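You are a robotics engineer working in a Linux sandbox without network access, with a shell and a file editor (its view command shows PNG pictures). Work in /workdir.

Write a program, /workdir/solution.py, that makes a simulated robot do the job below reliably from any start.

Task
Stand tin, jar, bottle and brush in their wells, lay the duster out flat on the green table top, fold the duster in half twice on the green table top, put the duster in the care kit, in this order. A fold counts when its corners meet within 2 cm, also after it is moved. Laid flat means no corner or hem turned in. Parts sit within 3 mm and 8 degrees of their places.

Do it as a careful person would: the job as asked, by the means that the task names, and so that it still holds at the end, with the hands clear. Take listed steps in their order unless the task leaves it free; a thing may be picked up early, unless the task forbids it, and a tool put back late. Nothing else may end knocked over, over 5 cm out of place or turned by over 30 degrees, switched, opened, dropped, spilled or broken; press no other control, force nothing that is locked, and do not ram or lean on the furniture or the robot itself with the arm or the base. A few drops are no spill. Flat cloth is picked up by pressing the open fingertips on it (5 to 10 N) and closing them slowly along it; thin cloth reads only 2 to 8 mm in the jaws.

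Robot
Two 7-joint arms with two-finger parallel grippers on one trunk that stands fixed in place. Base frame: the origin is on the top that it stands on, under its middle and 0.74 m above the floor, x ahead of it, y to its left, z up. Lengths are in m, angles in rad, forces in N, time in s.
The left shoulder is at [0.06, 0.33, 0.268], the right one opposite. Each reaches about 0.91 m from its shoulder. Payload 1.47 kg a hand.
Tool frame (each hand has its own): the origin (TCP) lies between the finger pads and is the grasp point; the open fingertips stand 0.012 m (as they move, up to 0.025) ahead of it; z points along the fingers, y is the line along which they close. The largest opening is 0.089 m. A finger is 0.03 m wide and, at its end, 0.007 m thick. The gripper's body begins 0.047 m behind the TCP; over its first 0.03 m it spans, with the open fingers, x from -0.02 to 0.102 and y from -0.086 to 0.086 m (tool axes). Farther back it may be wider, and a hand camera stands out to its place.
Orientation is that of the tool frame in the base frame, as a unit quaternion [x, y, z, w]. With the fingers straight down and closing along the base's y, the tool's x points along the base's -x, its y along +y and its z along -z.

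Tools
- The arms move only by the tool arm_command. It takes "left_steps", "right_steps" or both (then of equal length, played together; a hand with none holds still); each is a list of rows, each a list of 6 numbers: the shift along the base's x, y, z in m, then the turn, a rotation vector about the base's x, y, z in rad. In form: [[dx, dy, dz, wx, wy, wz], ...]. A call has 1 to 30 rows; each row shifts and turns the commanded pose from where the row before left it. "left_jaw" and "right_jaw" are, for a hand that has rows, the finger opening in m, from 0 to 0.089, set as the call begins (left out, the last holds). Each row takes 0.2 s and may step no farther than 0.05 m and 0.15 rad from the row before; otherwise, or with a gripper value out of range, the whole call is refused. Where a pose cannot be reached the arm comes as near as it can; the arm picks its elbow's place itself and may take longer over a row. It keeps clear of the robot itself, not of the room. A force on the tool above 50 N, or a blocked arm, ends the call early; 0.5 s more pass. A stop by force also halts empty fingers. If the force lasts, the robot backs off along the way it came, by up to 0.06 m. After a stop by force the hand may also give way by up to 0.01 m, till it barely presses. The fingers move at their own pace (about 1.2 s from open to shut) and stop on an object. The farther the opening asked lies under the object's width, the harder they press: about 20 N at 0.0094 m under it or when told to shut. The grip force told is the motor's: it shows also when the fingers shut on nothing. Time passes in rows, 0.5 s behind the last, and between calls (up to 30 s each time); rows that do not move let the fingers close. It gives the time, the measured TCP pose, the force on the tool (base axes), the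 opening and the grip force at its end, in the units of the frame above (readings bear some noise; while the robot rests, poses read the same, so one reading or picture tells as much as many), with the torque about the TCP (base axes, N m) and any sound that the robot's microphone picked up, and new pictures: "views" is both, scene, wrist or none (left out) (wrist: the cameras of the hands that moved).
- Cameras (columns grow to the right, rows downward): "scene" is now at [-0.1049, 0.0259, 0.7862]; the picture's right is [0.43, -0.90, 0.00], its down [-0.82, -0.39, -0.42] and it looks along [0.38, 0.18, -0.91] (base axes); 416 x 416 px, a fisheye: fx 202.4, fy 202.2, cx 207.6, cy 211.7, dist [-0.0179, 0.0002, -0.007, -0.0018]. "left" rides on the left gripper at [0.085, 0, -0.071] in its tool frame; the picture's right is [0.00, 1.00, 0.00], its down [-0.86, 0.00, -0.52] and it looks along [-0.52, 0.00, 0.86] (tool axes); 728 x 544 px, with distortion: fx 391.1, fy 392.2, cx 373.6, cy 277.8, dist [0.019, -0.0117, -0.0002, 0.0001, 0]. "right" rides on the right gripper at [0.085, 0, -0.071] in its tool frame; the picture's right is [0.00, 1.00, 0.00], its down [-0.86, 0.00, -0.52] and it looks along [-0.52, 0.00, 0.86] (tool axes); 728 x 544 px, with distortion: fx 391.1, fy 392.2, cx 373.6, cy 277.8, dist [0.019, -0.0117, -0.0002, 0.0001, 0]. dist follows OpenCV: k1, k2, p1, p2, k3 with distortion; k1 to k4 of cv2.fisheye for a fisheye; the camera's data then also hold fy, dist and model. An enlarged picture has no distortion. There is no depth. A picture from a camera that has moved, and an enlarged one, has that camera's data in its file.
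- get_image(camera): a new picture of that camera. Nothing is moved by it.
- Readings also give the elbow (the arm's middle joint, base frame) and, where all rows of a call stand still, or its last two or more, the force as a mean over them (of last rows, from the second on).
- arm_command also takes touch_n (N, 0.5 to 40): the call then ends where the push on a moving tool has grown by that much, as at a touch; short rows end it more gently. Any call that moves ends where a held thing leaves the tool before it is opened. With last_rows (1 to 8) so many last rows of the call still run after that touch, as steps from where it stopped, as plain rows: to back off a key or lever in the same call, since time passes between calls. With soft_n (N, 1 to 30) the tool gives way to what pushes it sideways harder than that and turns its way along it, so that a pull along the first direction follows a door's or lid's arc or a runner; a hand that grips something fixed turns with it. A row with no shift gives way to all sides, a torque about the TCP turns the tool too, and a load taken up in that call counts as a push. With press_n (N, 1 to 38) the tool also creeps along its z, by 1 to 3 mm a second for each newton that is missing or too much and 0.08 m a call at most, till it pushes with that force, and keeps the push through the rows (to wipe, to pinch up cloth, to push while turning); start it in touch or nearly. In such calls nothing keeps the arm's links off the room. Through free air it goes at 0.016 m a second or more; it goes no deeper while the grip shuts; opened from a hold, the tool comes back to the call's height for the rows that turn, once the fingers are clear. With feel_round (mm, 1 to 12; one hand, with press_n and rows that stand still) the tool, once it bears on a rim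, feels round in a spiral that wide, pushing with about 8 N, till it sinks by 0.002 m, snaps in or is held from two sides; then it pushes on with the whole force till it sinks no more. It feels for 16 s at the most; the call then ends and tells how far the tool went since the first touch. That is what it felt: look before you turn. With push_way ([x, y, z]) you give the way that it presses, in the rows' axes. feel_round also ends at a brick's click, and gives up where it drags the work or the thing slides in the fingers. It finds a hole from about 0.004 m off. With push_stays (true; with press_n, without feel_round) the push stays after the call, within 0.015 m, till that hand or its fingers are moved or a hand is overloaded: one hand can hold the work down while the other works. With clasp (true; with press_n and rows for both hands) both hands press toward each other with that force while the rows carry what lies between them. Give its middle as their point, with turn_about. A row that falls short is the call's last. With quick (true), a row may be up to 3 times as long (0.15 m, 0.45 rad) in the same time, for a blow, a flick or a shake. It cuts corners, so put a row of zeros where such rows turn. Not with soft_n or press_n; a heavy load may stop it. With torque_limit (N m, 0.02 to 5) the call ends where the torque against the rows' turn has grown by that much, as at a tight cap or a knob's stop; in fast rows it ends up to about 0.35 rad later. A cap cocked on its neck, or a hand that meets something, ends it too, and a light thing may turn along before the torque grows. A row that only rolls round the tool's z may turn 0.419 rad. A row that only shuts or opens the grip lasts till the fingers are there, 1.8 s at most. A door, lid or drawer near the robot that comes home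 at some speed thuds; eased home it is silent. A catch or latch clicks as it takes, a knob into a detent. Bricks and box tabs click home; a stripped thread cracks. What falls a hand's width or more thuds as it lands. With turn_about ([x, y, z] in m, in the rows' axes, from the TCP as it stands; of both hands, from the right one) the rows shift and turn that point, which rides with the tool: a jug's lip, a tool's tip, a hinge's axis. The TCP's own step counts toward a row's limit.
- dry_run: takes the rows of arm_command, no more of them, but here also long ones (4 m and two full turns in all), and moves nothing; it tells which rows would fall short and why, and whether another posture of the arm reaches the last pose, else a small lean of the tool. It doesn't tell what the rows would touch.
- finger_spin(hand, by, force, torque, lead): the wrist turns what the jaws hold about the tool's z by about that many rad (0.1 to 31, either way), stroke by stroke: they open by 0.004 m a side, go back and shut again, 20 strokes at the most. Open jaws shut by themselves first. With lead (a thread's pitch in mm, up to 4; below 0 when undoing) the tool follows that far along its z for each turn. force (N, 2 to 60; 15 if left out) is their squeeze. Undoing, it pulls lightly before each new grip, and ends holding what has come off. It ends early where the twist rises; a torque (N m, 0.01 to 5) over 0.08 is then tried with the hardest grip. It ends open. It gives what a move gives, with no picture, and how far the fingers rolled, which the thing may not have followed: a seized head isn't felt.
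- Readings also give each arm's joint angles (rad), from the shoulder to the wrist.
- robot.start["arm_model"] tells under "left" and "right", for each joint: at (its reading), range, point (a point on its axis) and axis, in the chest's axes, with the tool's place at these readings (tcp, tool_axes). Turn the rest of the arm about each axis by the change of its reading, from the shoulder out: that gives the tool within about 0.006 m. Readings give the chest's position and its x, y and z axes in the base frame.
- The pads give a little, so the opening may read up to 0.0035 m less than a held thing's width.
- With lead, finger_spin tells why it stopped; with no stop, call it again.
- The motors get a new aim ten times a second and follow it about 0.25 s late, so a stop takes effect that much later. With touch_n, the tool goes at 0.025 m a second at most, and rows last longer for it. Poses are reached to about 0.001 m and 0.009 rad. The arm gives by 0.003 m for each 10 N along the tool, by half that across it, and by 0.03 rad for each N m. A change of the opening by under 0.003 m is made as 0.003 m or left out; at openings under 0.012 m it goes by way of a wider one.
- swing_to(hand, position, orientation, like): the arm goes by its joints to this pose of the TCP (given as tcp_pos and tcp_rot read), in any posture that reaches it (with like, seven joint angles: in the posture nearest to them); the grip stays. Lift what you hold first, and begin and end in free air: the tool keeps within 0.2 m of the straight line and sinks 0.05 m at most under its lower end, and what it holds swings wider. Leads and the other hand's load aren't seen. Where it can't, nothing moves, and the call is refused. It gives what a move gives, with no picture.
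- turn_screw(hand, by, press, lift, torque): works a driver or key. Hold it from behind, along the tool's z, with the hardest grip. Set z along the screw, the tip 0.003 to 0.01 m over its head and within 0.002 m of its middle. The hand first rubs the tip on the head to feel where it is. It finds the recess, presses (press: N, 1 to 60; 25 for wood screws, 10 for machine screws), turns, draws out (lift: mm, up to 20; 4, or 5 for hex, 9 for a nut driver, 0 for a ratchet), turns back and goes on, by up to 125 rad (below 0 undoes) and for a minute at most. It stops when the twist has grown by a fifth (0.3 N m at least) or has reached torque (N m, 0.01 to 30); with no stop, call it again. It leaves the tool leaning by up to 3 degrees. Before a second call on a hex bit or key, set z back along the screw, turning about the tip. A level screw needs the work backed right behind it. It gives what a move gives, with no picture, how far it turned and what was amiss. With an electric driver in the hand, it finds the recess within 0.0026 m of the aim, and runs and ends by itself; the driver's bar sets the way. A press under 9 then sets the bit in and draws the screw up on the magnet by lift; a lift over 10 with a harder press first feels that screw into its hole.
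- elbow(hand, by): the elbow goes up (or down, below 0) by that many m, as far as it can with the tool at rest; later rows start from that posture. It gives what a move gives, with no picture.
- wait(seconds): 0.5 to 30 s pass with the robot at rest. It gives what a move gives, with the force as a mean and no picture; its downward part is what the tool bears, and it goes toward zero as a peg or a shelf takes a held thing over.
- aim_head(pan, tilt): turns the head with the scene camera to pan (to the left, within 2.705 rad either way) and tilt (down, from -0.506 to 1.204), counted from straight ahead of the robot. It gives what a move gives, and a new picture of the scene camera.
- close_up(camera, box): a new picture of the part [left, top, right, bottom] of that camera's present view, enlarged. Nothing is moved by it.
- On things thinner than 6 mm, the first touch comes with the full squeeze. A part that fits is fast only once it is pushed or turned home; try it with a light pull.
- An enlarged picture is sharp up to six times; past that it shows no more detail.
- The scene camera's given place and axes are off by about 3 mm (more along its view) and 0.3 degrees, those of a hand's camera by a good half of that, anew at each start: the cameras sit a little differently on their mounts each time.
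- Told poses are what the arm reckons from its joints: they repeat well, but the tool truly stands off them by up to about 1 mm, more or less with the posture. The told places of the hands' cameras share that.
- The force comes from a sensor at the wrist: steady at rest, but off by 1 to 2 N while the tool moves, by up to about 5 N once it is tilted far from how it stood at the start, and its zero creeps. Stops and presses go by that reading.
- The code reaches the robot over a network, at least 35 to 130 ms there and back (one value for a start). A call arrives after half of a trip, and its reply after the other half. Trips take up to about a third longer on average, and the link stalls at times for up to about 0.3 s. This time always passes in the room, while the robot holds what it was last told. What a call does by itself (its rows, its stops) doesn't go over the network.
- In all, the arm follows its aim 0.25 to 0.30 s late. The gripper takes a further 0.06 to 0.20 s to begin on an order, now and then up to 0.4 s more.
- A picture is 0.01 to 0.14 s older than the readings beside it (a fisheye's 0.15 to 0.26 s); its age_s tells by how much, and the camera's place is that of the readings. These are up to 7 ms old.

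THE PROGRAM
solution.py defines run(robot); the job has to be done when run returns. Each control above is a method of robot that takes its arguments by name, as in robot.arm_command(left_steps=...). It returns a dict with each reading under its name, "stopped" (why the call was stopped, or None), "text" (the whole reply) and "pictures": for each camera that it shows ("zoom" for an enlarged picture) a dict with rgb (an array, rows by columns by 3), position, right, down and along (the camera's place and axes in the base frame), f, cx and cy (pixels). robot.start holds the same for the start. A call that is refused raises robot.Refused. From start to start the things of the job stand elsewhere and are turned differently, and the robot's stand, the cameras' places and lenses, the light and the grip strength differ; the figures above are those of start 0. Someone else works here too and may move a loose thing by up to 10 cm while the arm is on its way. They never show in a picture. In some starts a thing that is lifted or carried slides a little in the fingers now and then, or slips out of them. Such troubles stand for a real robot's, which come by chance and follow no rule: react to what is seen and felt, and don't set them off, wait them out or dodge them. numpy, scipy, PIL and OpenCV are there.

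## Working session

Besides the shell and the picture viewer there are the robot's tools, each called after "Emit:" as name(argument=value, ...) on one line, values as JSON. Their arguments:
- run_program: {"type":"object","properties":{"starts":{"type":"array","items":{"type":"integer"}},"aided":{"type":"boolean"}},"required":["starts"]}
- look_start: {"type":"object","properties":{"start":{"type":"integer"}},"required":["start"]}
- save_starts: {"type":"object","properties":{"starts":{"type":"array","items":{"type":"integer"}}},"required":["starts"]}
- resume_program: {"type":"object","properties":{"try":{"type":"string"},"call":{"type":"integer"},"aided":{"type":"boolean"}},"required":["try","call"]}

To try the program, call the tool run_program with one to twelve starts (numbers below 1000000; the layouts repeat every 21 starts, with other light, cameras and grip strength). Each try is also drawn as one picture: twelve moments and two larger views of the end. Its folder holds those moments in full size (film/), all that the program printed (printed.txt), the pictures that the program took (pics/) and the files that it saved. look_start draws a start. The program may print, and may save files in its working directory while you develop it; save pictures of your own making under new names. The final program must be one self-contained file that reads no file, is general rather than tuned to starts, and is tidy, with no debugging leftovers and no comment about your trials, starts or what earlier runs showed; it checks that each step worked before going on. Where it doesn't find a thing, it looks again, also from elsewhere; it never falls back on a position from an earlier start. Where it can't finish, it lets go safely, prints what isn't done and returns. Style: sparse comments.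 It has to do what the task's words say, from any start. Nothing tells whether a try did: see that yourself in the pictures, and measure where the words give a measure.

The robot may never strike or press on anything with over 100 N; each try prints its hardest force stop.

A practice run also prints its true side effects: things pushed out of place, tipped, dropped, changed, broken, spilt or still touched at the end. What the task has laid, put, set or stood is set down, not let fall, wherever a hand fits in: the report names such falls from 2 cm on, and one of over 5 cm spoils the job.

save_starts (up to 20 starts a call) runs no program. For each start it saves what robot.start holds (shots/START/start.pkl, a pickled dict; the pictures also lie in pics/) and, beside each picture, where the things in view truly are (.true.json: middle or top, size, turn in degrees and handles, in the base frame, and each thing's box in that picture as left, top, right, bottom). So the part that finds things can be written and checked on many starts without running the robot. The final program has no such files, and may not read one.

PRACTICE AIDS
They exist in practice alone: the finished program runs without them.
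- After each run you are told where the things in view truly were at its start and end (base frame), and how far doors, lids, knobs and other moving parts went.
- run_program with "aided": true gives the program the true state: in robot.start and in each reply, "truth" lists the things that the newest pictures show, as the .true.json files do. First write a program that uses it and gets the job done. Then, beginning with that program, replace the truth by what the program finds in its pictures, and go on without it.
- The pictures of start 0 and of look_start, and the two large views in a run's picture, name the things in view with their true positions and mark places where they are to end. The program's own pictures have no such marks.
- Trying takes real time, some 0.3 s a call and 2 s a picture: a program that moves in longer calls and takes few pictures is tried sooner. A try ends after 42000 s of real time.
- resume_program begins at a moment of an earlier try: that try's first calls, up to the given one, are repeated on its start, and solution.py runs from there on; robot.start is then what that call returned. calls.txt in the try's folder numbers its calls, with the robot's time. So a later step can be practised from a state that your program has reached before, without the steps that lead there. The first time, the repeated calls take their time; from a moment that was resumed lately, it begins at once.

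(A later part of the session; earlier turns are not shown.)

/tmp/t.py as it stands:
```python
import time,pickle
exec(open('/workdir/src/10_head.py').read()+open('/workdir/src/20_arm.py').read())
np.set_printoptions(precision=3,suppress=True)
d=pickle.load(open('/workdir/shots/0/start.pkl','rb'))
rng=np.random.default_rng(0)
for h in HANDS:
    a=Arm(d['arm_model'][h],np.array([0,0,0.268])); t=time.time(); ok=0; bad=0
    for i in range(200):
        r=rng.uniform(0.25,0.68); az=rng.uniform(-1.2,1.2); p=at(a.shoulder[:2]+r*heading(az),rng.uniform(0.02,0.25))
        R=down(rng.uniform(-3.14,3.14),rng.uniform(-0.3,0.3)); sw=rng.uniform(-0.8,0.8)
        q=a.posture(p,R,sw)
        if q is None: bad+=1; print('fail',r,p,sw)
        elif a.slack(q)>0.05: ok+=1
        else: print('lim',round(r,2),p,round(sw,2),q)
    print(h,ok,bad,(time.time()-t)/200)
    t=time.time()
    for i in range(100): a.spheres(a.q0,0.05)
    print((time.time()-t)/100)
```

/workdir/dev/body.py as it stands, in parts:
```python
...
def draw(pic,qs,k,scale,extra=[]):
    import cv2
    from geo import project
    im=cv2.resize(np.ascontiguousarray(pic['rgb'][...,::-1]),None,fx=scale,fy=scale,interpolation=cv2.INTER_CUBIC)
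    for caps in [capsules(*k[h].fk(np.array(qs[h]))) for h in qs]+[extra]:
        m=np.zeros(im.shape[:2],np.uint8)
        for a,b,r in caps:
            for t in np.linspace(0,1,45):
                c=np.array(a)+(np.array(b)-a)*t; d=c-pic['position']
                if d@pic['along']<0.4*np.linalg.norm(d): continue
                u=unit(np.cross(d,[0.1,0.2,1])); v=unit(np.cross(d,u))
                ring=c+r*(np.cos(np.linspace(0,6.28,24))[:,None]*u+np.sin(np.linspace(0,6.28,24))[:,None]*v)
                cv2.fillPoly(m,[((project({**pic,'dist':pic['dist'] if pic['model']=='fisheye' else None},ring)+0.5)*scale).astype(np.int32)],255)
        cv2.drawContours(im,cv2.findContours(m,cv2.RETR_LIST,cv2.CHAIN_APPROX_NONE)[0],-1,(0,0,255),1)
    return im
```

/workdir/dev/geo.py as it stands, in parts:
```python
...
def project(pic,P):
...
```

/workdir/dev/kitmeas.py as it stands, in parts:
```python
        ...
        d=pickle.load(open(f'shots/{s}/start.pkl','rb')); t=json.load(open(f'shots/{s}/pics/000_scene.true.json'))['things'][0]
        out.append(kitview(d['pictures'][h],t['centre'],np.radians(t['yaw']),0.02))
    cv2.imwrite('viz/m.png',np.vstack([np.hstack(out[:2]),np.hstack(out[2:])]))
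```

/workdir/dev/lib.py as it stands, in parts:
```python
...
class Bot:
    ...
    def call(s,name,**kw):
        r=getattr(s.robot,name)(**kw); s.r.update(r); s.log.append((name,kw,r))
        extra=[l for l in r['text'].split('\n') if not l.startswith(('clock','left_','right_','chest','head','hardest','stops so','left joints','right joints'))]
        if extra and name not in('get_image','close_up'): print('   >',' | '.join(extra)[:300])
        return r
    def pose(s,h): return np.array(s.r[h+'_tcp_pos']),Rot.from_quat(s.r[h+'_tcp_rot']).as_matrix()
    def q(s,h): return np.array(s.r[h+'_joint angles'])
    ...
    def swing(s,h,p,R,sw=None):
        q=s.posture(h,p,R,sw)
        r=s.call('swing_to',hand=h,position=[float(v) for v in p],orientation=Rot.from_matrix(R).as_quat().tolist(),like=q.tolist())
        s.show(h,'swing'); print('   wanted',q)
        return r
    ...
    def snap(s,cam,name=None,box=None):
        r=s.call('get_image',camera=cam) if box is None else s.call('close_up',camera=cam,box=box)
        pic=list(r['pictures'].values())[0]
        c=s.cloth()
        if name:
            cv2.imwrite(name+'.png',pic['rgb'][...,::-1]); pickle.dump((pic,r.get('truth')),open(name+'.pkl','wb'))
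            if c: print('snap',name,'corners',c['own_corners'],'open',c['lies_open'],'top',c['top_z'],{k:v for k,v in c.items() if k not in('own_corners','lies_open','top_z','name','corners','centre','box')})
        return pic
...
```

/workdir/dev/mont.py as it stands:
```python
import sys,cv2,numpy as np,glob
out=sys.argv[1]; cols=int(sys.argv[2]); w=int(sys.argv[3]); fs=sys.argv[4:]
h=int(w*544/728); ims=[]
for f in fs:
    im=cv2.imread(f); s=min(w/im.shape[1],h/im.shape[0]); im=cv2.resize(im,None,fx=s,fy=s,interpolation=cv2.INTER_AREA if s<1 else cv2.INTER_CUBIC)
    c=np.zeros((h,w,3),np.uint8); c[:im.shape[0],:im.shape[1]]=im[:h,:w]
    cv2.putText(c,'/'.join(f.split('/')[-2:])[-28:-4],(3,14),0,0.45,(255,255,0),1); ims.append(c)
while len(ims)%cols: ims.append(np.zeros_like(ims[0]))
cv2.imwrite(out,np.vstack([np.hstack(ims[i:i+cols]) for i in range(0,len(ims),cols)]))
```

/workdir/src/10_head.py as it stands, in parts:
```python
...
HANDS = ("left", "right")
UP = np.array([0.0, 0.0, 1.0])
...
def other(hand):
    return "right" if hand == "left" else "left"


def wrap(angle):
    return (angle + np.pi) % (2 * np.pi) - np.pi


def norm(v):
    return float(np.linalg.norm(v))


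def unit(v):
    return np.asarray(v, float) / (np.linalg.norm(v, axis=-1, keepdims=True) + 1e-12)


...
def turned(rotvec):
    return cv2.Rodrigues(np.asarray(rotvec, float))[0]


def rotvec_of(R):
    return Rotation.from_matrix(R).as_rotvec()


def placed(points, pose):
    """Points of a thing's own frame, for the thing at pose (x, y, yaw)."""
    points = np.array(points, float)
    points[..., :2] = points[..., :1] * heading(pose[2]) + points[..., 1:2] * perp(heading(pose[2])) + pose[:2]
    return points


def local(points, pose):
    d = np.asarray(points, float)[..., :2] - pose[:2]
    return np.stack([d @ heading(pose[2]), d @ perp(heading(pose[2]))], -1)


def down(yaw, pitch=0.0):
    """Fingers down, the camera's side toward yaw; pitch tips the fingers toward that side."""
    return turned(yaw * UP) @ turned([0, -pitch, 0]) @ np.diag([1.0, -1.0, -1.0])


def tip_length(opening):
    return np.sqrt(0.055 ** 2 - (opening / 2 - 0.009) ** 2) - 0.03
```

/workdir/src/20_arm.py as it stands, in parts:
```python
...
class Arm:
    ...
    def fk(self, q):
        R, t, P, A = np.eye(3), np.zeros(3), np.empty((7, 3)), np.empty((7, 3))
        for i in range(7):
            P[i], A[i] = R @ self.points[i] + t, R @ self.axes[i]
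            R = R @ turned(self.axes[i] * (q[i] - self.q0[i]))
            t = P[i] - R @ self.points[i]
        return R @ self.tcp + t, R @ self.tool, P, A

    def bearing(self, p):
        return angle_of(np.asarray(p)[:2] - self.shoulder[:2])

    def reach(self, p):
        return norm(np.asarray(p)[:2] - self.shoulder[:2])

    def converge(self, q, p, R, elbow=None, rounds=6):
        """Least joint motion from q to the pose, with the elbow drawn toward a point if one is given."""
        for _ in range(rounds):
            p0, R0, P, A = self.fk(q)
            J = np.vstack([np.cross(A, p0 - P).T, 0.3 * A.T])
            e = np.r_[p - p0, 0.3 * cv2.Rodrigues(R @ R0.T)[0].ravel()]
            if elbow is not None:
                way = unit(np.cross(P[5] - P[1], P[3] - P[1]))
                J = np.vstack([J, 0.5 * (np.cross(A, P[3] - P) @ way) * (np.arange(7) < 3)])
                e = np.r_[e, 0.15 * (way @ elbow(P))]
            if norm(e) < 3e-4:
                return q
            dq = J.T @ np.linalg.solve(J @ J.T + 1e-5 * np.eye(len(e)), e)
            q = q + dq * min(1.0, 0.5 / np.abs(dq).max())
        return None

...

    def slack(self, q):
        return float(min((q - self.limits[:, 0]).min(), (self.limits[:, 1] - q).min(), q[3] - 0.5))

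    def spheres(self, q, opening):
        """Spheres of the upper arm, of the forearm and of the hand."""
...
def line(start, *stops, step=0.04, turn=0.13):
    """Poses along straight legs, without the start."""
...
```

```bash
cd /workdir; python3 - <<'EOF'
s=open('src/20_arm.py').read()
a=s.index('    def converge('); b=s.index('    def slack(')
s=s[:a]+'''    def converge(self, q, p, R, swivel=None, rounds=6):
        """Least joint motion from q to the pose; with swivel, the elbow leans that far toward the trunk."""
        for _ in range(rounds):
            p0, R0, P, A = self.fk(q)
            J = np.vstack([np.cross(A, p0 - P).T, 0.3 * A.T])
            e = np.r_[p - p0, 0.3 * cv2.Rodrigues(R @ R0.T)[0].ravel()]
            if swivel is not None:
                ahead = unit(P[5] - P[1])
                normal = turned(self.side * swivel * ahead) @ unit(np.cross(UP, ahead))
                J = np.vstack([J, 0.3 * (np.cross(A, P[3] - P) @ normal) * (np.arange(7) < 3)])
                e = np.r_[e, -0.2 * normal @ (P[3] - P[1])]
            if norm(e) < 3e-4:
                return q
            dq = J.T @ np.linalg.solve(J @ J.T + 1e-5 * np.eye(len(e)), e)
            q = q + dq * min(1.0, 0.4 / np.abs(dq).max())
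        return None

    def posture(self, p, R, swivel):
        """Elbow-up joint angles for a pose, or None."""
        wrist = p - 0.247 * R[:, 2]
        far = np.clip(self.reach(wrist) / 0.65, 0, 1)
        q = np.array([-self.side * self.bearing(wrist), 1.6 * far ** 2 - 0.7, 0.0, 2.9 - 1.7 * far, 0.0, 1.0, 0.0])
        q[6] = rotvec_of(self.fk(q)[1].T @ R)[2] * np.sign(self.axes[6] @ self.tool[:, 2])
        q = self.converge(q, p, R, swivel, 30)
        if q is None:
            return None
        q = np.r_[wrap(q[:3]), q[3], wrap(q[4]), q[5], wrap(q[6])]
        flipped = np.r_[wrap(q[0] + np.pi), -q[1], wrap(q[2] + np.pi), q[3:]]
        return min((q, flipped), key=lambda v: abs(v[0]) + abs(v[2]))

'''+s[b:]
open('src/20_arm.py','w').write(s)
EOF
python3 /tmp/t.py; cat >> /tmp/t.py <<'EOF'
for h in HANDS:
    a=Arm(d['arm_model'][h],np.array([0,0,0.268]))
    q=a.posture(np.array([0.4,a.shoulder[1],0.1]),down(0),0.5); print(h,q,a.fk(q)[2][3])
EOF
python3 /tmp/t.py | tail -2
```

```text
lim 0.52 [0.506 0.055 0.029] 0.66 [ 1.299  0.847 -0.952  1.795  0.857  1.15  -3.062]
lim 0.51 [0.555 0.188 0.249] 0.24 [ 0.942  0.303 -0.777  1.671  0.221  1.369  3.138]
lim 0.5 [0.543 0.451 0.241] 0.39 [ 0.994  0.348 -1.388  1.885  0.366  1.213  3.081]
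lim 0.56 [0.584 0.522 0.161] 0.12 [ 0.042  0.282 -0.414  1.957  0.135  0.778 -3.116]
lim 0.31 [0.182 0.044 0.12 ] -0.28 [ 1.863 -0.409 -0.696  2.679 -0.361  0.885  3.108]
fail 0.667293244901858 [ 0.404 -0.242  0.2  ] -0.21427150612694634
lim 0.31 [0.232 0.067 0.19 ] 0.02 [ 0.92  -0.292  0.051  2.424  0.037  1.243 -3.069]
lim 0.32 [0.31  0.137 0.124] -0.36 [ 1.529 -0.443 -0.858  2.633 -0.432  0.949 -3.058]
fail 0.6612239035517262 [0.634 0.658 0.23 ] -0.6042119254471893
lim 0.26 [0.164 0.574 0.208] -0.39 [-0.502 -0.619 -0.527  2.549 -0.331  1.373  3.109]
lim 0.64 [0.684 0.183 0.209] -0.75 [-0.549  0.793  1.122  1.445 -0.709  1.187  3.089]
lim 0.41 [0.338 0.628 0.136] -0.33 [ 0.485 -0.325 -1.288  2.42  -0.418  0.829 -3.11 ]
lim 0.46 [0.483 0.515 0.105] 0.04 [-0.308  0.335 -0.099  1.946  0.001  1.138  3.026]
lim 0.53 [0.55  0.139 0.149] 0.57 [ 1.346  0.6   -1.16   1.865  0.624  1.136 -3.06 ]
lim 0.62 [0.644 0.11  0.234] -0.17 [ 0.263  0.811  0.225  0.826 -0.166  1.698  3.125]
lim 0.51 [ 0.336 -0.102  0.166] 0.03 [ 1.235  0.127 -0.238  2.113  0.042  0.777  3.115]
left 184 2 0.0020742714405059814
0.00039497613906860354
lim 0.36 [ 0.296 -0.606  0.243] -0.04 [-0.669 -0.184 -0.174  2.161 -0.041  1.386  3.116]
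lim 0.44 [ 0.273 -0.716  0.094] -0.64 [ 0.786 -0.638 -1.756  2.226 -0.793  1.016 -3.077]
lim 0.43 [ 0.418 -0.56   0.037] -0.26 [-1.424  0.351  0.838  2.356 -0.475  0.642  3.095]
lim 0.62 [ 0.6   -0.026  0.054] -0.14 [ 0.286  0.614  0.242  1.793 -0.18   0.563  3.062]
lim 0.45 [ 0.487 -0.477  0.141] -0.46 [-1.298  0.482  1.155  1.969 -0.543  1.297  3.062]
lim 0.62 [ 0.667 -0.433  0.098] 0.75 [ 0.751  0.869 -1.085  1.769  0.875  0.825 -3.138]
lim 0.44 [ 0.248 -0.724  0.07 ] 0.79 [ 0.411  0.791 -1.428  2.434  1.077  0.694  3.137]
lim 0.55 [ 0.61  -0.274  0.186] -0.29 [-0.827  0.325  0.988  1.984 -0.331  0.803 -3.105]
lim 0.29 [ 0.306 -0.18   0.122] -0.09 [ 0.703 -0.487 -0.167  2.825 -0.11   0.792 -3.03 ]
lim 0.56 [ 0.346 -0.813  0.227] -0.03 [-1.136  0.238  0.111  1.771 -0.032  1.04  -3.109]
right 190 0 0.0019377386569976807
0.0004290533065795898
left [-1.152 -0.517  1.188  2.64   0.669  0.832 -0.504] [0.053 0.193 0.532]
right [-1.152 -0.517  1.188  2.64   0.669  0.832 -0.504] [ 0.052 -0.193  0.532]
```

```bash
cd /workdir; cat > src/30_rig.py <<'EOF'
KIT_HALF, KIT_TOP = np.array([0.1525, 0.102]), 0.03
TRAY, TRAY_HALF, TRAY_FLOOR = np.array([0.0505, 0.0]), 0.093, 0.005
INSERT, INSERT_HALF, INSERT_TOP = np.array([-0.099, 0.0]), np.array([0.0475, 0.096]), 0.024


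class Rig:
    """The robot, with what is known of the room and moves that keep clear of it."""

    def __init__(self, robot):
        self.robot, self.state = robot, dict(robot.start)
        chest = np.array(self.state["chest position"])
        self.arms = {h: Arm(self.state["arm_model"][h], chest) for h in HANDS}
        self.table = None
        self.kit = None
        self.things = {}

    def call(self, name, **arguments):
        reply = getattr(self.robot, name)(**arguments)
        self.state.update(reply)
        return reply

    def pose(self, hand):
        return np.array(self.state[hand + "_tcp_pos"]), Rotation.from_quat(self.state[hand + "_tcp_rot"]).as_matrix()

    def joints(self, hand):
        return np.array(self.state[hand + "_joint angles"])

    def opening(self, hand):
        return self.state[hand + "_opening"]

    def force(self, hand):
        return np.array(self.state[hand + "_contact_force"])

    def ground(self, s):
        """Height of what lies under each sphere."""
        if self.kit is None:
            return np.zeros(len(s))
        where, r = local(s, self.kit), s[:, 3:]
        height = np.where((np.abs(where) < KIT_HALF + r).all(1), KIT_TOP, 0.0)
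        height[(np.abs(where - TRAY) < TRAY_HALF - r).all(1)] = TRAY_FLOOR
        height[(np.abs(where - INSERT) < INSERT_HALF - r).all(1)] = INSERT_TOP
        return height

    def room(self, hand, q, opening, partner=None, ignore=None):
        """Spare clearance of a posture, below zero where it is too near to anything."""
        arm = self.arms[hand]
        upper, lower, tool = arm.spheres(q, opening)
        if partner is None:
            partner = self.body(other(hand))
        moving = np.vstack([upper[5:], lower, tool])
        things = [s for name, s in self.things.items() if name != ignore]
        return min((arm.slack(q) - 0.04) / 10,
                   self.table[3] - 0.005 - (moving[:, 1] + moving[:, 3]).max(),
                   gap(moving, TRUNK) - 0.015, gap(moving, partner) - 0.015,
                   gap(np.vstack([lower[-4:], tool]), upper[:9]) - 0.008,
                   gap(tool, np.vstack(things)) - 0.004 if things else 1.0,
                   (tool[:, 2] - tool[:, 3] * 0.9 - self.ground(tool)).min() + 0.002,
                   (lower[:, 2] - lower[:, 3]).min() - 0.05)

    def body(self, hand, q=None, opening=None):
        return np.vstack(self.arms[hand].spheres(self.joints(hand) if q is None else q,
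                                                 self.opening(hand) if opening is None else opening))

    def trace(self, hand, q, poses, opening, partner=None, ignore=None):
        """The postures along a path, or None if one is out of reach or too near to something."""
        partner = self.body(other(hand)) if partner is None else partner
        floor, postures = min(0.0, self.room(hand, q, opening, partner, ignore) - 0.001), []
        for p, R in poses:
            q = self.arms[hand].converge(q, p, R)
            if q is None or self.room(hand, q, opening, partner, ignore) < floor:
                return None
            postures.append(q)
        return postures

    def postures(self, hand, p, R, opening, partner=None, ignore=None):
        for swivel in (0.3, 0.55, 0.0, 0.8, -0.3) if hand == "left" else (0.0, -0.35, 0.35, -0.7, 0.7):
            q = self.arms[hand].posture(p, R, swivel)
            if q is None:
                return
            if self.room(hand, q, opening, partner, ignore) >= 0:
                yield q

    def glide(self, paths, jaws=None, **options):
        """Follow poses with one hand or both; a shorter path waits at its end."""
        rows, count = {}, max(len(path) for path in paths.values())
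        for hand, path in paths.items():
            chain = [self.pose(hand)] + path
            rows[hand] = [np.r_[b[0] - a[0], rotvec_of(b[1] @ a[1].T)].tolist() for a, b in zip(chain, chain[1:])]
            rows[hand] += [STILL] * (count - len(path))
        for first in range(0, count, 30):
            arguments = {hand + "_steps": r[first:first + 30] for hand, r in rows.items()}
            arguments.update({hand + "_jaw": float(w) for hand, w in (jaws or {}).items() if first == 0})
            reply = self.call("arm_command", **arguments, **options)
            if reply["stopped"]:
                break
        return reply

    def move(self, hand, p, R=None, step=0.04, jaw=None, **options):
        start = self.pose(hand)
        path = line(start, (np.asarray(p, float), start[1] if R is None else R), step=step)
        return self.glide({hand: path}, None if jaw is None else {hand: jaw}, **options)

    def set_jaws(self, jaws, rows=1, **options):
        arguments = {hand + "_steps": [STILL] * rows for hand in jaws}
        return self.call("arm_command", **arguments, **{hand + "_jaw": float(w) for hand, w in jaws.items()}, **options)

    def arrived(self, hand, p, R, within=0.006):
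        now = self.pose(hand)
        return norm(now[0] - p) < within and norm(rotvec_of(now[1] @ R.T)) < 0.06

    def overhead(self, hand, p, R, height):
        start = self.pose(hand)
        top = max(height, min(start[0][2], p[2]))
        stops = [(at(start[0], top), start[1])] * bool(start[0][2] < top - 0.005)
        stops += [(at(p, top), R)] * bool(p[2] < top - 0.005)
        return line(start, *stops, (p, R))

    def travel(self, hand, p, R, jaw=None, suits=lambda q: True, posture=None, height=0.14):
        """Take an empty hand to a pose, in a posture that suits what is to follow. False if there is no way."""
        p, opening = np.asarray(p, float), self.opening(hand) if jaw is None else jaw
        jaws = None if jaw is None else {hand: jaw}
        if norm(self.pose(hand)[0][:2] - p[:2]) < 0.03:
            height = 0.0
        path = self.overhead(hand, p, R, height)
        postures = self.trace(hand, self.joints(hand), path, opening)
        if postures and self.room(hand, postures[-1], opening) >= 0 and suits(postures[-1]):
            self.glide({hand: path}, jaws)
            if self.arrived(hand, p, R) and suits(self.joints(hand)):
                return True
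        for level in (0.17, 0.24, 0.32):
            top = (at(p, max(p[2], level)), R)
            descent = line(top, (p, R))
            goals = self.postures(hand, *top, opening)
            if posture is not None:
                goals = itertools.chain((self.trace(hand, posture, line((p, R), top), opening) or [])[-1:], goals)
            for q in goals:
                postures = self.trace(hand, q, descent, opening)
                if postures and suits(postures[-1]) and self.swing(hand, q, *top, level):
                    self.move(hand, p, R, jaw=jaw)
                    if self.arrived(hand, p, R):
                        return True
        return False

    def swing(self, hand, goal, p, R, level):
        start, opening, partner = self.pose(hand), self.opening(hand), self.body(other(hand))
        rise = line(start, (at(start[0], max(start[0][2], level)), start[1]))
        postures = self.trace(hand, self.joints(hand), rise, opening)
        if not postures:
            return False
        q, arm = postures[-1], self.arms[hand]
        floor = min(0.0, self.room(hand, q, opening) - 0.002)
        for t in np.linspace(0, 1, 14):
            between = q + t * (goal - q)
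            if self.room(hand, between, opening, partner) < floor or arm.fk(between)[0][2] < 0.13:
                return False
        if start[0][2] < level - 0.005:
            self.glide({hand: rise})
        try:
            self.call("swing_to", hand=hand, position=p.tolist(), like=goal.tolist(),
                      orientation=Rotation.from_matrix(R).as_quat().tolist())
        except self.robot.Refused:
            return False
        return self.arrived(hand, p, R)


EOF
cat > dev/harness.py <<'EOF'
"""Loads the program from src/ and wraps the robot to log and record."""
import glob, pickle, time, sys, os
import numpy as np, cv2
np.set_printoptions(precision=4, suppress=True, linewidth=170)
def source():
    return ''.join(open(f).read() for f in sorted(glob.glob('/workdir/src/*.py')))
def load(ns):
    src=source()
    path=os.path.abspath('prog.py') if '/runs/' in os.getcwd() else '/tmp/prog.py'
    open(path,'w').write(src)
    exec(compile(src,path,'exec'),ns)
class Spy:
    def __init__(s,robot,start=None):
        s.robot=robot; s.Refused=robot.Refused; s.start=dict(robot.start); s.n=0; s.t0=time.time(); s.tag=''; s.truth=s.start.get('truth'); s.last=s.start; s.k=0
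        if 'arm_model' not in s.start:
            s.start['arm_model']=pickle.load(open('/workdir/shots/0/start.pkl','rb'))['arm_model']
        os.makedirs('rec',exist_ok=True)
    def __getattr__(s,name):
        def f(**kw):
            try: r=getattr(s.robot,name)(**kw)
            except s.Refused as e:
                print('   REFUSED',name,str(e)[:200]); raise
            s.n+=1; s.last={**s.last,**r}
            if r.get('truth'): s.truth=r['truth']
            extra=[l for l in r['text'].split('\n') if not l.startswith(('clock','left_','right_','chest','head','hardest','stops so','left joints','right joints'))]
            hs=[h for h in('left','right') if h+'_steps' in kw or kw.get('hand')==h]
            opts={k:(round(v,4) if isinstance(v,float) else v) for k,v in kw.items() if k not in('left_steps','right_steps','like','position','orientation','hand','box')}
            msg=f"[{s.n} t={r.get('clock')} {time.time()-s.t0:.0f}s] {name} {opts}"
            for h in hs:
                if h+'_tcp_pos' in r: msg+=f" {h[0].upper()} n={len(kw.get(h+'_steps',[]))} p={r[h+'_tcp_pos']} F={r[h+'_contact_force']} o={r[h+'_opening']}/{r[h+'_finger_force']}"
            if extra and name not in('get_image','close_up'): msg+='\n      > '+' | '.join(extra).replace("the force on the tool changed by as much as was asked; the commanded pose now lies on the row's line, as far along as the tool got","touch")[:400]
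            for c,p in r.get('pictures',{}).items():
                s.k+=1; fn=f'rec/{s.n:03d}_{c}'
                cv2.imwrite(fn+'.png',p['rgb'][...,::-1])
                pickle.dump(({k:v for k,v in p.items() if k!='rgb'},{k:v for k,v in s.last.items() if k not in('pictures','text','arm_model')},s.tag),open(fn+'.pkl','wb'))
                for t in r.get('truth',[]):
                    if t['name']=='duster' and s.tag.startswith('cloth'): msg+=f"\n      cloth {t['own_corners']} open {t['lies_open']} top {t['top_z']} "+str({k:v for k,v in t.items() if k not in('own_corners','lies_open','top_z','name','corners','centre','box')})
            print(msg,flush=True); open('trace.txt','a').write(msg+'\n'+''.join(f"      q{h[0]} {r.get(h+'_joint angles')}\n" for h in hs))
            return r
        return f
    def thing(s,name):
        return next(t for t in s.truth if name in t['name'])
def rec(fn):
    p,st,tag=pickle.load(open(fn[:-4]+'.pkl','rb')); p['rgb']=np.ascontiguousarray(cv2.imread(fn[:-4]+'.png')[...,::-1]); return p,st,tag
EOF
cat > solution.py <<'EOF'
import sys; sys.path.insert(0,'/workdir/dev')
import harness; harness.load(globals())
def run(robot):
    robot=harness.Spy(robot); g=Rig(robot)
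    t=robot.thing('green'); g.table=np.array([t['top'][0]-.34,t['top'][0]+.34,t['top'][1]-.4625,t['top'][1]+.4625])
    k=robot.thing('care kit'); kit=g.kit=np.array([*k['centre'][:2],np.radians(k['yaw'])])
    g.call('aim_head',pan=0.0,tilt=1.05)
    print(g.travel('left',[0.42,0.25,0.3],down(0.0,0.1)))
    print(g.travel('right',[0.36,-0.2,0.33],down(0.0,0.15)))
    robot.tag='overview'; g.call('get_image',camera='right'); g.call('get_image',camera='left')
    c=placed([-0.09,0],kit); b=g.arms['right'].bearing(c)
    robot.tag='kit'
    for dy,z in((0,0.16),(1.5,0.12),(0,0.09),(-1.5,0.12)):
        print(g.travel('right',at(c,z),down(b+dy))); g.call('get_image',camera='right')
    wells={'tin':(-0.087,-0.063),'jar':(-0.077,0.065),'bottle':(-0.124,0.066),'brush':(-0.0994,0.001)}
    for name,w in wells.items():
        it=robot.thing(name); p=np.array(it['centre'][:2]); h=it['size'][2]; wid=it['size'][0]
        well=placed(w,kit)
        yaw=g.arms['right'].bearing(p); pitch=-0.2 if g.arms['right'].reach(p)<0.23 else 0
        yaw2=0+wrap(2*(kit[2]+np.pi/2))/2
        if name=='brush': yaw=yaw+wrap(2*(np.radians(it['yaw'])+np.pi/2-yaw))/2; yaw2=kit[2]
        if name=='jar': yaw2=kit[2]
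        if name=='bottle': yaw2=kit[2]
        ztip={'tin':0.016,'jar':0.024,'bottle':0.035,'brush':0.022}[name]; z=ztip+tip_length(wid)
        robot.tag='hover '+name
        print(name,g.travel('right',at(p,h+0.06),down(yaw,pitch),jaw=wid+0.02)); g.call('get_image',camera='right')
        g.move('right',at(p,z),step=0.02); g.set_jaws({'right':wid-0.01})
        robot.tag='held '+name; g.call('get_image',camera='right')
        g.move('right',at(p,z+0.1)); g.move('right',at(well,z+0.1),down(yaw2,pitch))
        g.move('right',at(well,z+0.05),down(yaw2,pitch))
        robot.tag='above '+name; g.call('get_image',camera='right')
        g.move('right',at(well,z+0.03),down(yaw2,pitch)); g.call('get_image',camera='right')
        g.move('right',at(well,z+0.003),down(yaw2,pitch),step=0.004,touch_n=3)
        print('bottom at',g.pose('right')[0][2]-z)
        if g.pose('right')[0][2]-z>0.017:
            g.call('arm_command',right_steps=[STILL]*3,press_n=8,feel_round=4,push_way=[0,0,-1])
            print('bottom at',g.pose('right')[0][2]-z, 'local',local(g.pose('right')[0],kit))
        g.set_jaws({'right':wid+0.006})
        g.move('right',at(g.pose('right')[0],0.14))
        robot.tag='after '+name; g.call('get_image',camera='right')
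        it=robot.thing(name); k=robot.thing('care kit'); print(it,k,local(np.array(it['centre']),kit))
EOF
```

```text
(no output)
```

Emit:
run_program(starts=[0], aided=true)

```text
start 0: the program ran to its end; ended at 129 s after 77 calls; force stops 0; side effects: none; picture: runs/007_start0/film.png
truly, at the start (base frame, m): care kit middle [0.475, -0.272, 0.015], turned 90.0 degrees; horsehair brush middle [0.245, -0.115, 0.018], turned 24.0 degrees; balm tin middle [0.222, 0.001, 0.014], turned -157.0 degrees; wax jar middle [0.261, -0.302, 0.021], turned -78.0 degrees; lotion bottle middle [0.315, -0.152, 0.042], turned -2.0 degrees; duster middle [0.33, 0.166, 0.022], its own corners [[0.363, 0.05, 0.003], [0.333, 0.152, 0.001], [0.224, 0.227, 0.001], [0.368, 0.131, 0.039]], 19% lying open; green table top top [0.25, 0.012, 0.0], turned 0.0 degrees; care kit top [0.475, -0.221, 0.005], turned 90.0 degrees
truly, at the end (base frame, m): care kit middle [0.482, -0.277, 0.015], turned 87.0 degrees; horsehair brush middle [0.475, -0.373, 0.036], turned -1.0 degrees; balm tin middle [0.539, -0.368, 0.026], turned 137.0 degrees; wax jar middle [0.414, -0.35, 0.033], turned 6.0 degrees; lotion bottle middle [0.409, -0.396, 0.054], turned 53.0 degrees; duster middle [0.33, 0.166, 0.022], its own corners [[0.363, 0.05, 0.003], [0.333, 0.152, 0.001], [0.224, 0.227, 0.001], [0.368, 0.131, 0.039]], 19% lying open; green table top top [0.25, 0.012, 0.0], turned 0.0 degrees; care kit top [0.485, -0.227, 0.005], turned 87.0 degrees
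} R n=2 p=[0.408, -0.3946, 0.1359] F=[0.3, 0.0, 0.1] o=0.04/0.0
[61 t=None 125s] get_image {'camera': 'right'}
{'name': 'lotion bottle', 'centre': [0.409, -0.396, 0.054], 'size': [0.034, 0.034, 0.084], 'yaw': 53.0, 'tilt': 0, 'foot_top_z': [0.012, 0.096]} {'name': 'care kit', 'centre': [0.482, -0.277, 0.015], 'size': [0.305, 0.204, 0.03], 'yaw': 87.0, 'tilt': 0, 'foot_top_z': [0.0, 0.03]} [-0.124  0.066]
[62 t=113.0 127s] arm_command {'right_jaw': 0.054} R n=11 p=[0.2445, -0.1146, 0.0966] F=[-0.6, 0.2, 0.3] o=0.0539/0.0
brush True
[63 t=None 127s] get_image {'camera': 'right'}
[64 t=114.2 128s] arm_command {} R n=3 p=[0.2459, -0.1149, 0.0466] F=[0.0, 0.1, 0.2] o=0.0539/0.1
[65 t=115.4 129s] arm_command {'right_jaw': 0.024} R n=1 p=[0.2458, -0.1147, 0.0462] F=[0.0, 0.1, 0.1] o=0.0341/18.3
[66 t=None 130s] get_image {'camera': 'right'}
[67 t=116.7 131s] arm_command {} R n=3 p=[0.2442, -0.1148, 0.1464] F=[-0.1, 0.1, -0.4] o=0.0341/18.3
[68 t=119.8 133s] arm_command {} R n=9 p=[0.4735, -0.3714, 0.1474] F=[0.3, 0.0, -0.2] o=0.0341/17.9
[69 t=120.8 134s] arm_command {} R n=2 p=[0.4739, -0.3712, 0.096] F=[-0.2, -0.1, 0.2] o=0.0341/18.2
[70 t=None 135s] get_image {'camera': 'right'}
[71 t=122.4 136s] arm_command {} R n=1 p=[0.4744, -0.3714, 0.0771] F=[-0.1, 0.1, -0.2] o=0.0341/18.0
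[72 t=None 137s] get_image {'camera': 'right'}
[73 t=123.7 138s] arm_command {'touch_n': 3} R n=7 p=[0.4742, -0.3715, 0.0696] F=[0.1, 0.1, -0.5] o=0.0341/17.7
      > stopped in row 3 (right hand): touch
bottom at 0.023184928558348833
[74 t=127.0 143s] arm_command {'press_n': 8, 'feel_round': 4, 'push_way': [0, 0, -1]} R n=3 p=[0.4758, -0.3746, 0.0623] F=[-0.3, -0.1, 1.1] o=0.0341/17.6
      > the right tool went since the first touch: [0.0002, -0.0027, -0.0061] | stopped in row 3 (right hand): it sank and bears again, or is held from two sides; the commanded pose is now the measured one
bottom at 0.01588492855834884 local [-0.1026 -0.0008]
[75 t=128.0 144s] arm_command {'right_jaw': 0.04} R n=1 p=[0.4757, -0.3745, 0.0622] F=[0.0, -0.1, 0.2] o=0.04/0.1
[76 t=129.0 144s] arm_command {} R n=2 p=[0.4754, -0.374, 0.1399] F=[0.2, 0.0, -0.3] o=0.04/0.1
[77 t=None 145s] get_image {'camera': 'right'}
{'name': 'horsehair brush', 'centre': [0.475, -0.373, 0.036], 'size': [0.034, 0.075, 0.036], 'yaw': -1.0, 'tilt': 10, 'foot_top_z': [0.012, 0.06]} {'name': 'care kit', 'centre': [0.482, -0.277, 0.015], 'size': [0.305, 0.204, 0.03], 'yaw': 87.0, 'tilt': 0, 'foot_top_z': [0.0, 0.03]} [-0.101 -0.   ]
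```

```bash
cd /workdir; grep -v get_image runs/007_start0/printed.txt | cut -c1-260 | sed -n 1,75p; cd runs/007_start0/rec; python3 ../../../dev/mont.py ../../../viz/m.png 5 380 $(ls *_right.png)
```

```text
[1 t=1.4 2s] aim_head {'pan': 0.0, 'tilt': 1.05}
[2 t=4.9 4s] swing_to {} L n=0 p=[0.42, 0.2504, 0.2999] F=[-0.1, -0.2, 0.2] o=0.0889/0.1
[3 t=5.7 5s] arm_command {} L n=1 p=[0.4201, 0.2503, 0.3] F=[0.1, -0.2, 0.0] o=0.0889/0.0
True
[4 t=11.3 8s] arm_command {} R n=25 p=[0.3606, -0.2004, 0.3302] F=[-0.3, 0.2, -0.4] o=0.0889/0.1
True
[7 t=14.3 12s] arm_command {} R n=7 p=[0.4743, -0.3615, 0.1607] F=[-0.1, 0.3, -0.1] o=0.0889/0.0
True
[9 t=18.1 15s] arm_command {} R n=12 p=[0.4757, -0.3621, 0.1202] F=[0.1, 0.2, 0.0] o=0.0889/0.1
True
[11 t=21.2 18s] arm_command {} R n=12 p=[0.4754, -0.3628, 0.0894] F=[0.2, -0.3, 0.3] o=0.0889/0.0
True
[13 t=24.2 20s] arm_command {} R n=12 p=[0.4744, -0.3606, 0.1204] F=[-0.2, 0.1, -0.1] o=0.0889/0.0
True
[15 t=29.7 25s] arm_command {'right_jaw': 0.072} R n=24 p=[0.2224, -0.0001, 0.0877] F=[-0.2, 0.0, 0.2] o=0.0719/0.1
tin True
[17 t=30.9 26s] arm_command {} R n=3 p=[0.2225, 0.0011, 0.038] F=[-0.1, 0.2, 0.2] o=0.0719/0.1
[18 t=32.3 28s] arm_command {'right_jaw': 0.042} R n=1 p=[0.2223, 0.001, 0.038] F=[0.0, 0.2, 0.2] o=0.0517/17.1
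[20 t=33.5 30s] arm_command {} R n=3 p=[0.2212, 0.0009, 0.1377] F=[0.2, 0.2, -0.5] o=0.0517/17.5
[21 t=36.6 33s] arm_command {} R n=12 p=[0.5388, -0.3592, 0.1396] F=[0.1, 0.2, -0.4] o=0.0517/17.0
[22 t=37.6 34s] arm_command {} R n=2 p=[0.5375, -0.3591, 0.088] F=[-0.2, -0.1, -0.6] o=0.0517/17.4
[24 t=38.4 35s] arm_command {} R n=1 p=[0.5385, -0.3585, 0.0685] F=[-0.2, 0.2, -0.4] o=0.0517/17.7
[26 t=40.4 38s] arm_command {'touch_n': 3} R n=7 p=[0.5386, -0.3588, 0.0496] F=[-0.5, 0.1, 0.5] o=0.0517/17.1
      > stopped in row 7 (right hand): touch
bottom at 0.011293212677511918
[27 t=41.6 39s] arm_command {'right_jaw': 0.058} R n=1 p=[0.5387, -0.359, 0.0496] F=[-0.3, -0.4, 0.3] o=0.0576/0.1
[28 t=42.9 40s] arm_command {} R n=3 p=[0.5379, -0.3594, 0.1406] F=[-0.1, 0.2, -0.3] o=0.0576/0.1
{'name': 'balm tin', 'centre': [0.538, -0.359, 0.026], 'size': [0.052, 0.052, 0.028], 'yaw': 140.0, 'tilt': 0, 'foot_top_z': [0.012, 0.04]} {'name': 'care kit', 'centre': [0.475, -0.272, 0.015], 'size': [0.305, 0.204, 0.03], 'yaw': 90.0, 'tilt': 0, 'foot_top_z
[30 t=45.5 42s] arm_command {'right_jaw': 0.061} R n=9 p=[0.2607, -0.3014, 0.1013] F=[0.3, -0.1, 0.7] o=0.0607/0.0
jar True
[32 t=46.8 44s] arm_command {} R n=3 p=[0.261, -0.3024, 0.0479] F=[0.2, -0.4, 0.7] o=0.0607/0.0
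[33 t=48.1 45s] arm_command {'right_jaw': 0.031} R n=1 p=[0.2615, -0.3024, 0.0478] F=[0.3, -0.1, 0.8] o=0.0407/17.8
[35 t=49.4 47s] arm_command {} R n=3 p=[0.2599, -0.3024, 0.1477] F=[0.6, -0.1, -0.1] o=0.0407/18.3
[36 t=52.4 50s] arm_command {} R n=12 p=[0.4111, -0.3486, 0.1476] F=[0.4, 0.4, 0.2] o=0.0407/18.1
[37 t=53.3 51s] arm_command {} R n=2 p=[0.4101, -0.3489, 0.0977] F=[0.2, 0.6, 0.2] o=0.0407/18.5
[39 t=54.2 53s] arm_command {} R n=1 p=[0.4095, -0.349, 0.0784] F=[0.0, 0.4, 0.0] o=0.0407/18.7
[41 t=55.6 55s] arm_command {'touch_n': 3} R n=7 p=[0.4101, -0.3494, 0.0701] F=[0.0, 0.7, 0.2] o=0.0407/18.3
      > stopped in row 4 (right hand): touch
bottom at 0.02231570861301601
[42 t=73.4 81s] arm_command {'press_n': 8, 'feel_round': 4, 'push_way': [0, 0, -1]} R n=3 p=[0.4107, -0.3493, 0.0571] F=[0.6, 2.7, 7.5] o=0.0407/18.2
      > the right tool went since the first touch: [0.0, -0.0004, -0.0026]
bottom at 0.009315708613016012 local [-0.0773  0.0643]
[43 t=75.2 83s] arm_command {'right_jaw': 0.047} R n=1 p=[0.4105, -0.3493, 0.057] F=[-0.1, 0.5, 0.3] o=0.0469/0.0
[44 t=76.4 83s] arm_command {} R n=3 p=[0.4083, -0.3506, 0.1368] F=[-0.3, 0.5, 0.2] o=0.0469/0.1
{'name': 'wax jar', 'centre': [0.41, -0.35, 0.033], 'size': [0.041, 0.041, 0.042], 'yaw': 7.0, 'tilt': 0, 'foot_top_z': [0.012, 0.054]} {'name': 'care kit', 'centre': [0.477, -0.275, 0.015], 'size': [0.305, 0.204, 0.03], 'yaw': 88.0, 'tilt': 0, 'foot_top_z': [
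[46 t=78.7 85s] arm_command {'right_jaw': 0.054} R n=8 p=[0.3146, -0.1515, 0.1446] F=[-0.1, 0.2, 0.0] o=0.0537/0.2
bottle True
[48 t=80.3 87s] arm_command {} R n=5 p=[0.3161, -0.1521, 0.059] F=[0.0, 0.1, 0.3] o=0.0537/0.0
[49 t=81.7 88s] arm_command {'right_jaw': 0.024} R n=1 p=[0.3159, -0.1522, 0.059] F=[-0.3, 0.1, 0.5] o=0.0328/17.2
[51 t=82.9 90s] arm_command {} R n=3 p=[0.3141, -0.1522, 0.1592] F=[0.1, 0.0, -0.7] o=0.0328/16.5
[52 t=85.8 93s] arm_command {} R n=8 p=[0.4102, -0.395, 0.1598] F=[-0.2, 0.1, -0.5] o=0.0328/16.5
[53 t=86.8 94s] arm_command {} R n=2 p=[0.4084, -0.3962, 0.1092] F=[-0.3, 0.3, -0.4] o=0.0328/16.7
[55 t=87.7 96s] arm_command {} R n=1 p=[0.4096, -0.3964, 0.0899] F=[0.3, 0.1, -0.6] o=0.0328/15.7
[57 t=89.0 98s] arm_command {'touch_n': 3} R n=7 p=[0.4095, -0.3965, 0.0829] F=[0.1, 0.2, -0.7] o=0.0328/16.2
      > stopped in row 4 (right hand): touch
bottom at 0.023484928558348835
[58 t=107.0 122s] arm_command {'press_n': 8, 'feel_round': 4, 'push_way': [0, 0, -1]} R n=3 p=[0.4095, -0.3955, 0.0691] F=[0.1, -1.8, 8.7] o=0.0332/16.3
      > the right tool went since the first touch: [-0.0001, 0.0, -0.0016]
bottom at 0.009684928558348828 local [-0.1235  0.0655]
[59 t=108.4 123s] arm_command {'right_jaw': 0.04} R n=1 p=[0.4092, -0.3957, 0.069] F=[0.1, 0.1, 0.2] o=0.04/0.0
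[60 t=110.1 124s] arm_command {} R n=2 p=[0.408, -0.3946, 0.1359] F=[0.3, 0.0, 0.1] o=0.04/0.0
{'name': 'lotion bottle', 'centre': [0.409, -0.396, 0.054], 'size': [0.034, 0.034, 0.084], 'yaw': 53.0, 'tilt': 0, 'foot_top_z': [0.012, 0.096]} {'name': 'care kit', 'centre': [0.482, -0.277, 0.015], 'size': [0.305, 0.204, 0.03], 'yaw': 87.0, 'tilt': 0, 'foot_
[62 t=113.0 127s] arm_command {'right_jaw': 0.054} R n=11 p=[0.2445, -0.1146, 0.0966] F=[-0.6, 0.2, 0.3] o=0.0539/0.0
brush True
[64 t=114.2 128s] arm_command {} R n=3 p=[0.2459, -0.1149, 0.0466] F=[0.0, 0.1, 0.2] o=0.0539/0.1
[65 t=115.4 129s] arm_command {'right_jaw': 0.024} R n=1 p=[0.2458, -0.1147, 0.0462] F=[0.0, 0.1, 0.1] o=0.0341/18.3
[67 t=116.7 131s] arm_command {} R n=3 p=[0.2442, -0.1148, 0.1464] F=[-0.1, 0.1, -0.4] o=0.0341/18.3
[68 t=119.8 133s] arm_command {} R n=9 p=[0.4735, -0.3714, 0.1474] F=[0.3, 0.0, -0.2] o=0.0341/17.9
[69 t=120.8 134s] arm_command {} R n=2 p=[0.4739, -0.3712, 0.096] F=[-0.2, -0.1, 0.2] o=0.0341/18.2
[71 t=122.4 136s] arm_command {} R n=1 p=[0.4744, -0.3714, 0.0771] F=[-0.1, 0.1, -0.2] o=0.0341/18.0
[73 t=123.7 138s] arm_command {'touch_n': 3} R n=7 p=[0.4742, -0.3715, 0.0696] F=[0.1, 0.1, -0.5] o=0.0341/17.7
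      > stopped in row 3 (right hand): touch
bottom at 0.023184928558348833
[74 t=127.0 143s] arm_command {'press_n': 8, 'feel_round': 4, 'push_way': [0, 0, -1]} R n=3 p=[0.4758, -0.3746, 0.0623] F=[-0.3, -0.1, 1.1] o=0.0341/17.6
      > the right tool went since the first touch: [0.0002, -0.0027, -0.0061] | stopped in row 3 (right hand): it sank and bears again, or is held from two sides; the commanded pose is now the measured one
```

View /workdir/viz/m.png

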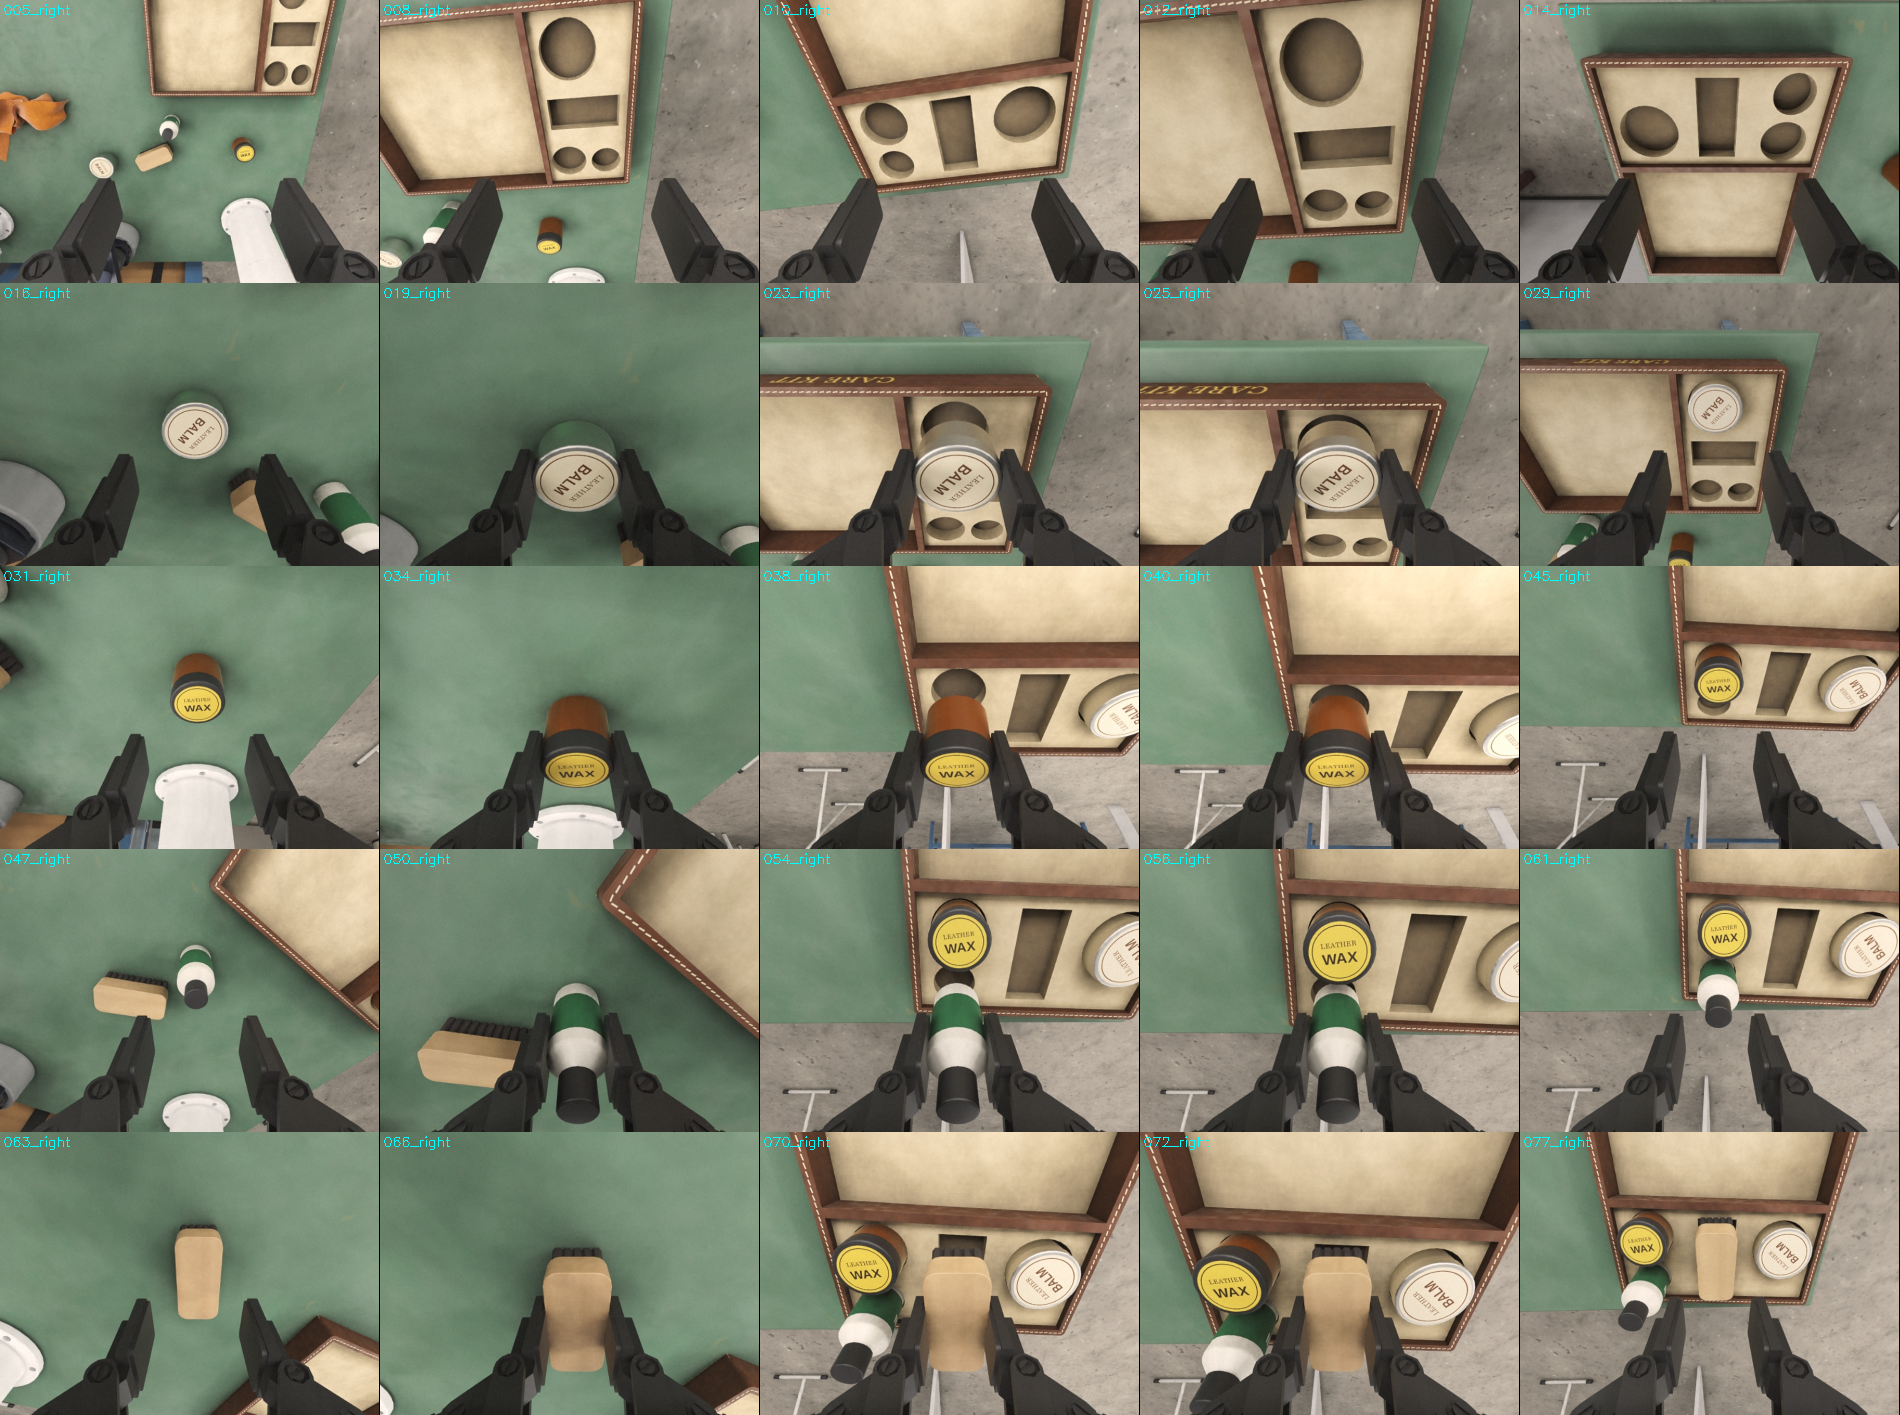

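```bash
cd /workdir; cat > /tmp/t.py <<'EOF'
import sys; sys.path.insert(0,'/workdir/dev')
from harness import *; from geo import *
# side-elevation rectification: plane through the item's axis facing the camera, and plan view of the top
rows=[[],[]]
for n,name in(('016','tin'),('031','jar'),('047','bottle'),('063','brush')):
    p,st,tag=rec(f'runs/007_start0/rec/{n}_right.png')
    it=next(t for t in st['truth'] if name in t['name']); c=np.array(it['centre']); h=it['size'][2]
    res=0.0002; a=np.arange(-0.045,0.045,res); U,V=np.meshgrid(a,a)
    r=p['right'].copy(); r[2]=0; r/=np.linalg.norm(r); f=np.array([r[1],-r[0],0]); f*=np.sign(f@(c-p['position']))
    P=np.array([c[0],c[1],h])+U[...,None]*r+V[...,None]*f
    uv=project(p,P.reshape(-1,3)).astype(np.float32).reshape(U.shape+(2,))
    im=cv2.remap(p['rgb'],uv[...,0],uv[...,1],cv2.INTER_CUBIC)[...,::-1].copy()
    for t in range(0,450,25): cv2.line(im,(t,0),(t,8),(0,0,255)); cv2.line(im,(0,t),(8,t),(0,0,255))
    rows[0].append(im)
for n,name in(('019','tin'),('034','jar'),('050','bottle'),('066','brush')):
    p,st,tag=rec(f'runs/007_start0/rec/{n}_right.png')
    rows[1].append(cv2.resize(p['rgb'][210:540,210:540,::-1],(450,450),interpolation=cv2.INTER_CUBIC))
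cv2.imwrite('viz/m.png',np.vstack([np.hstack(r) for r in rows]))
EOF
python3 /tmp/t.py
```

```text
(no output)
```

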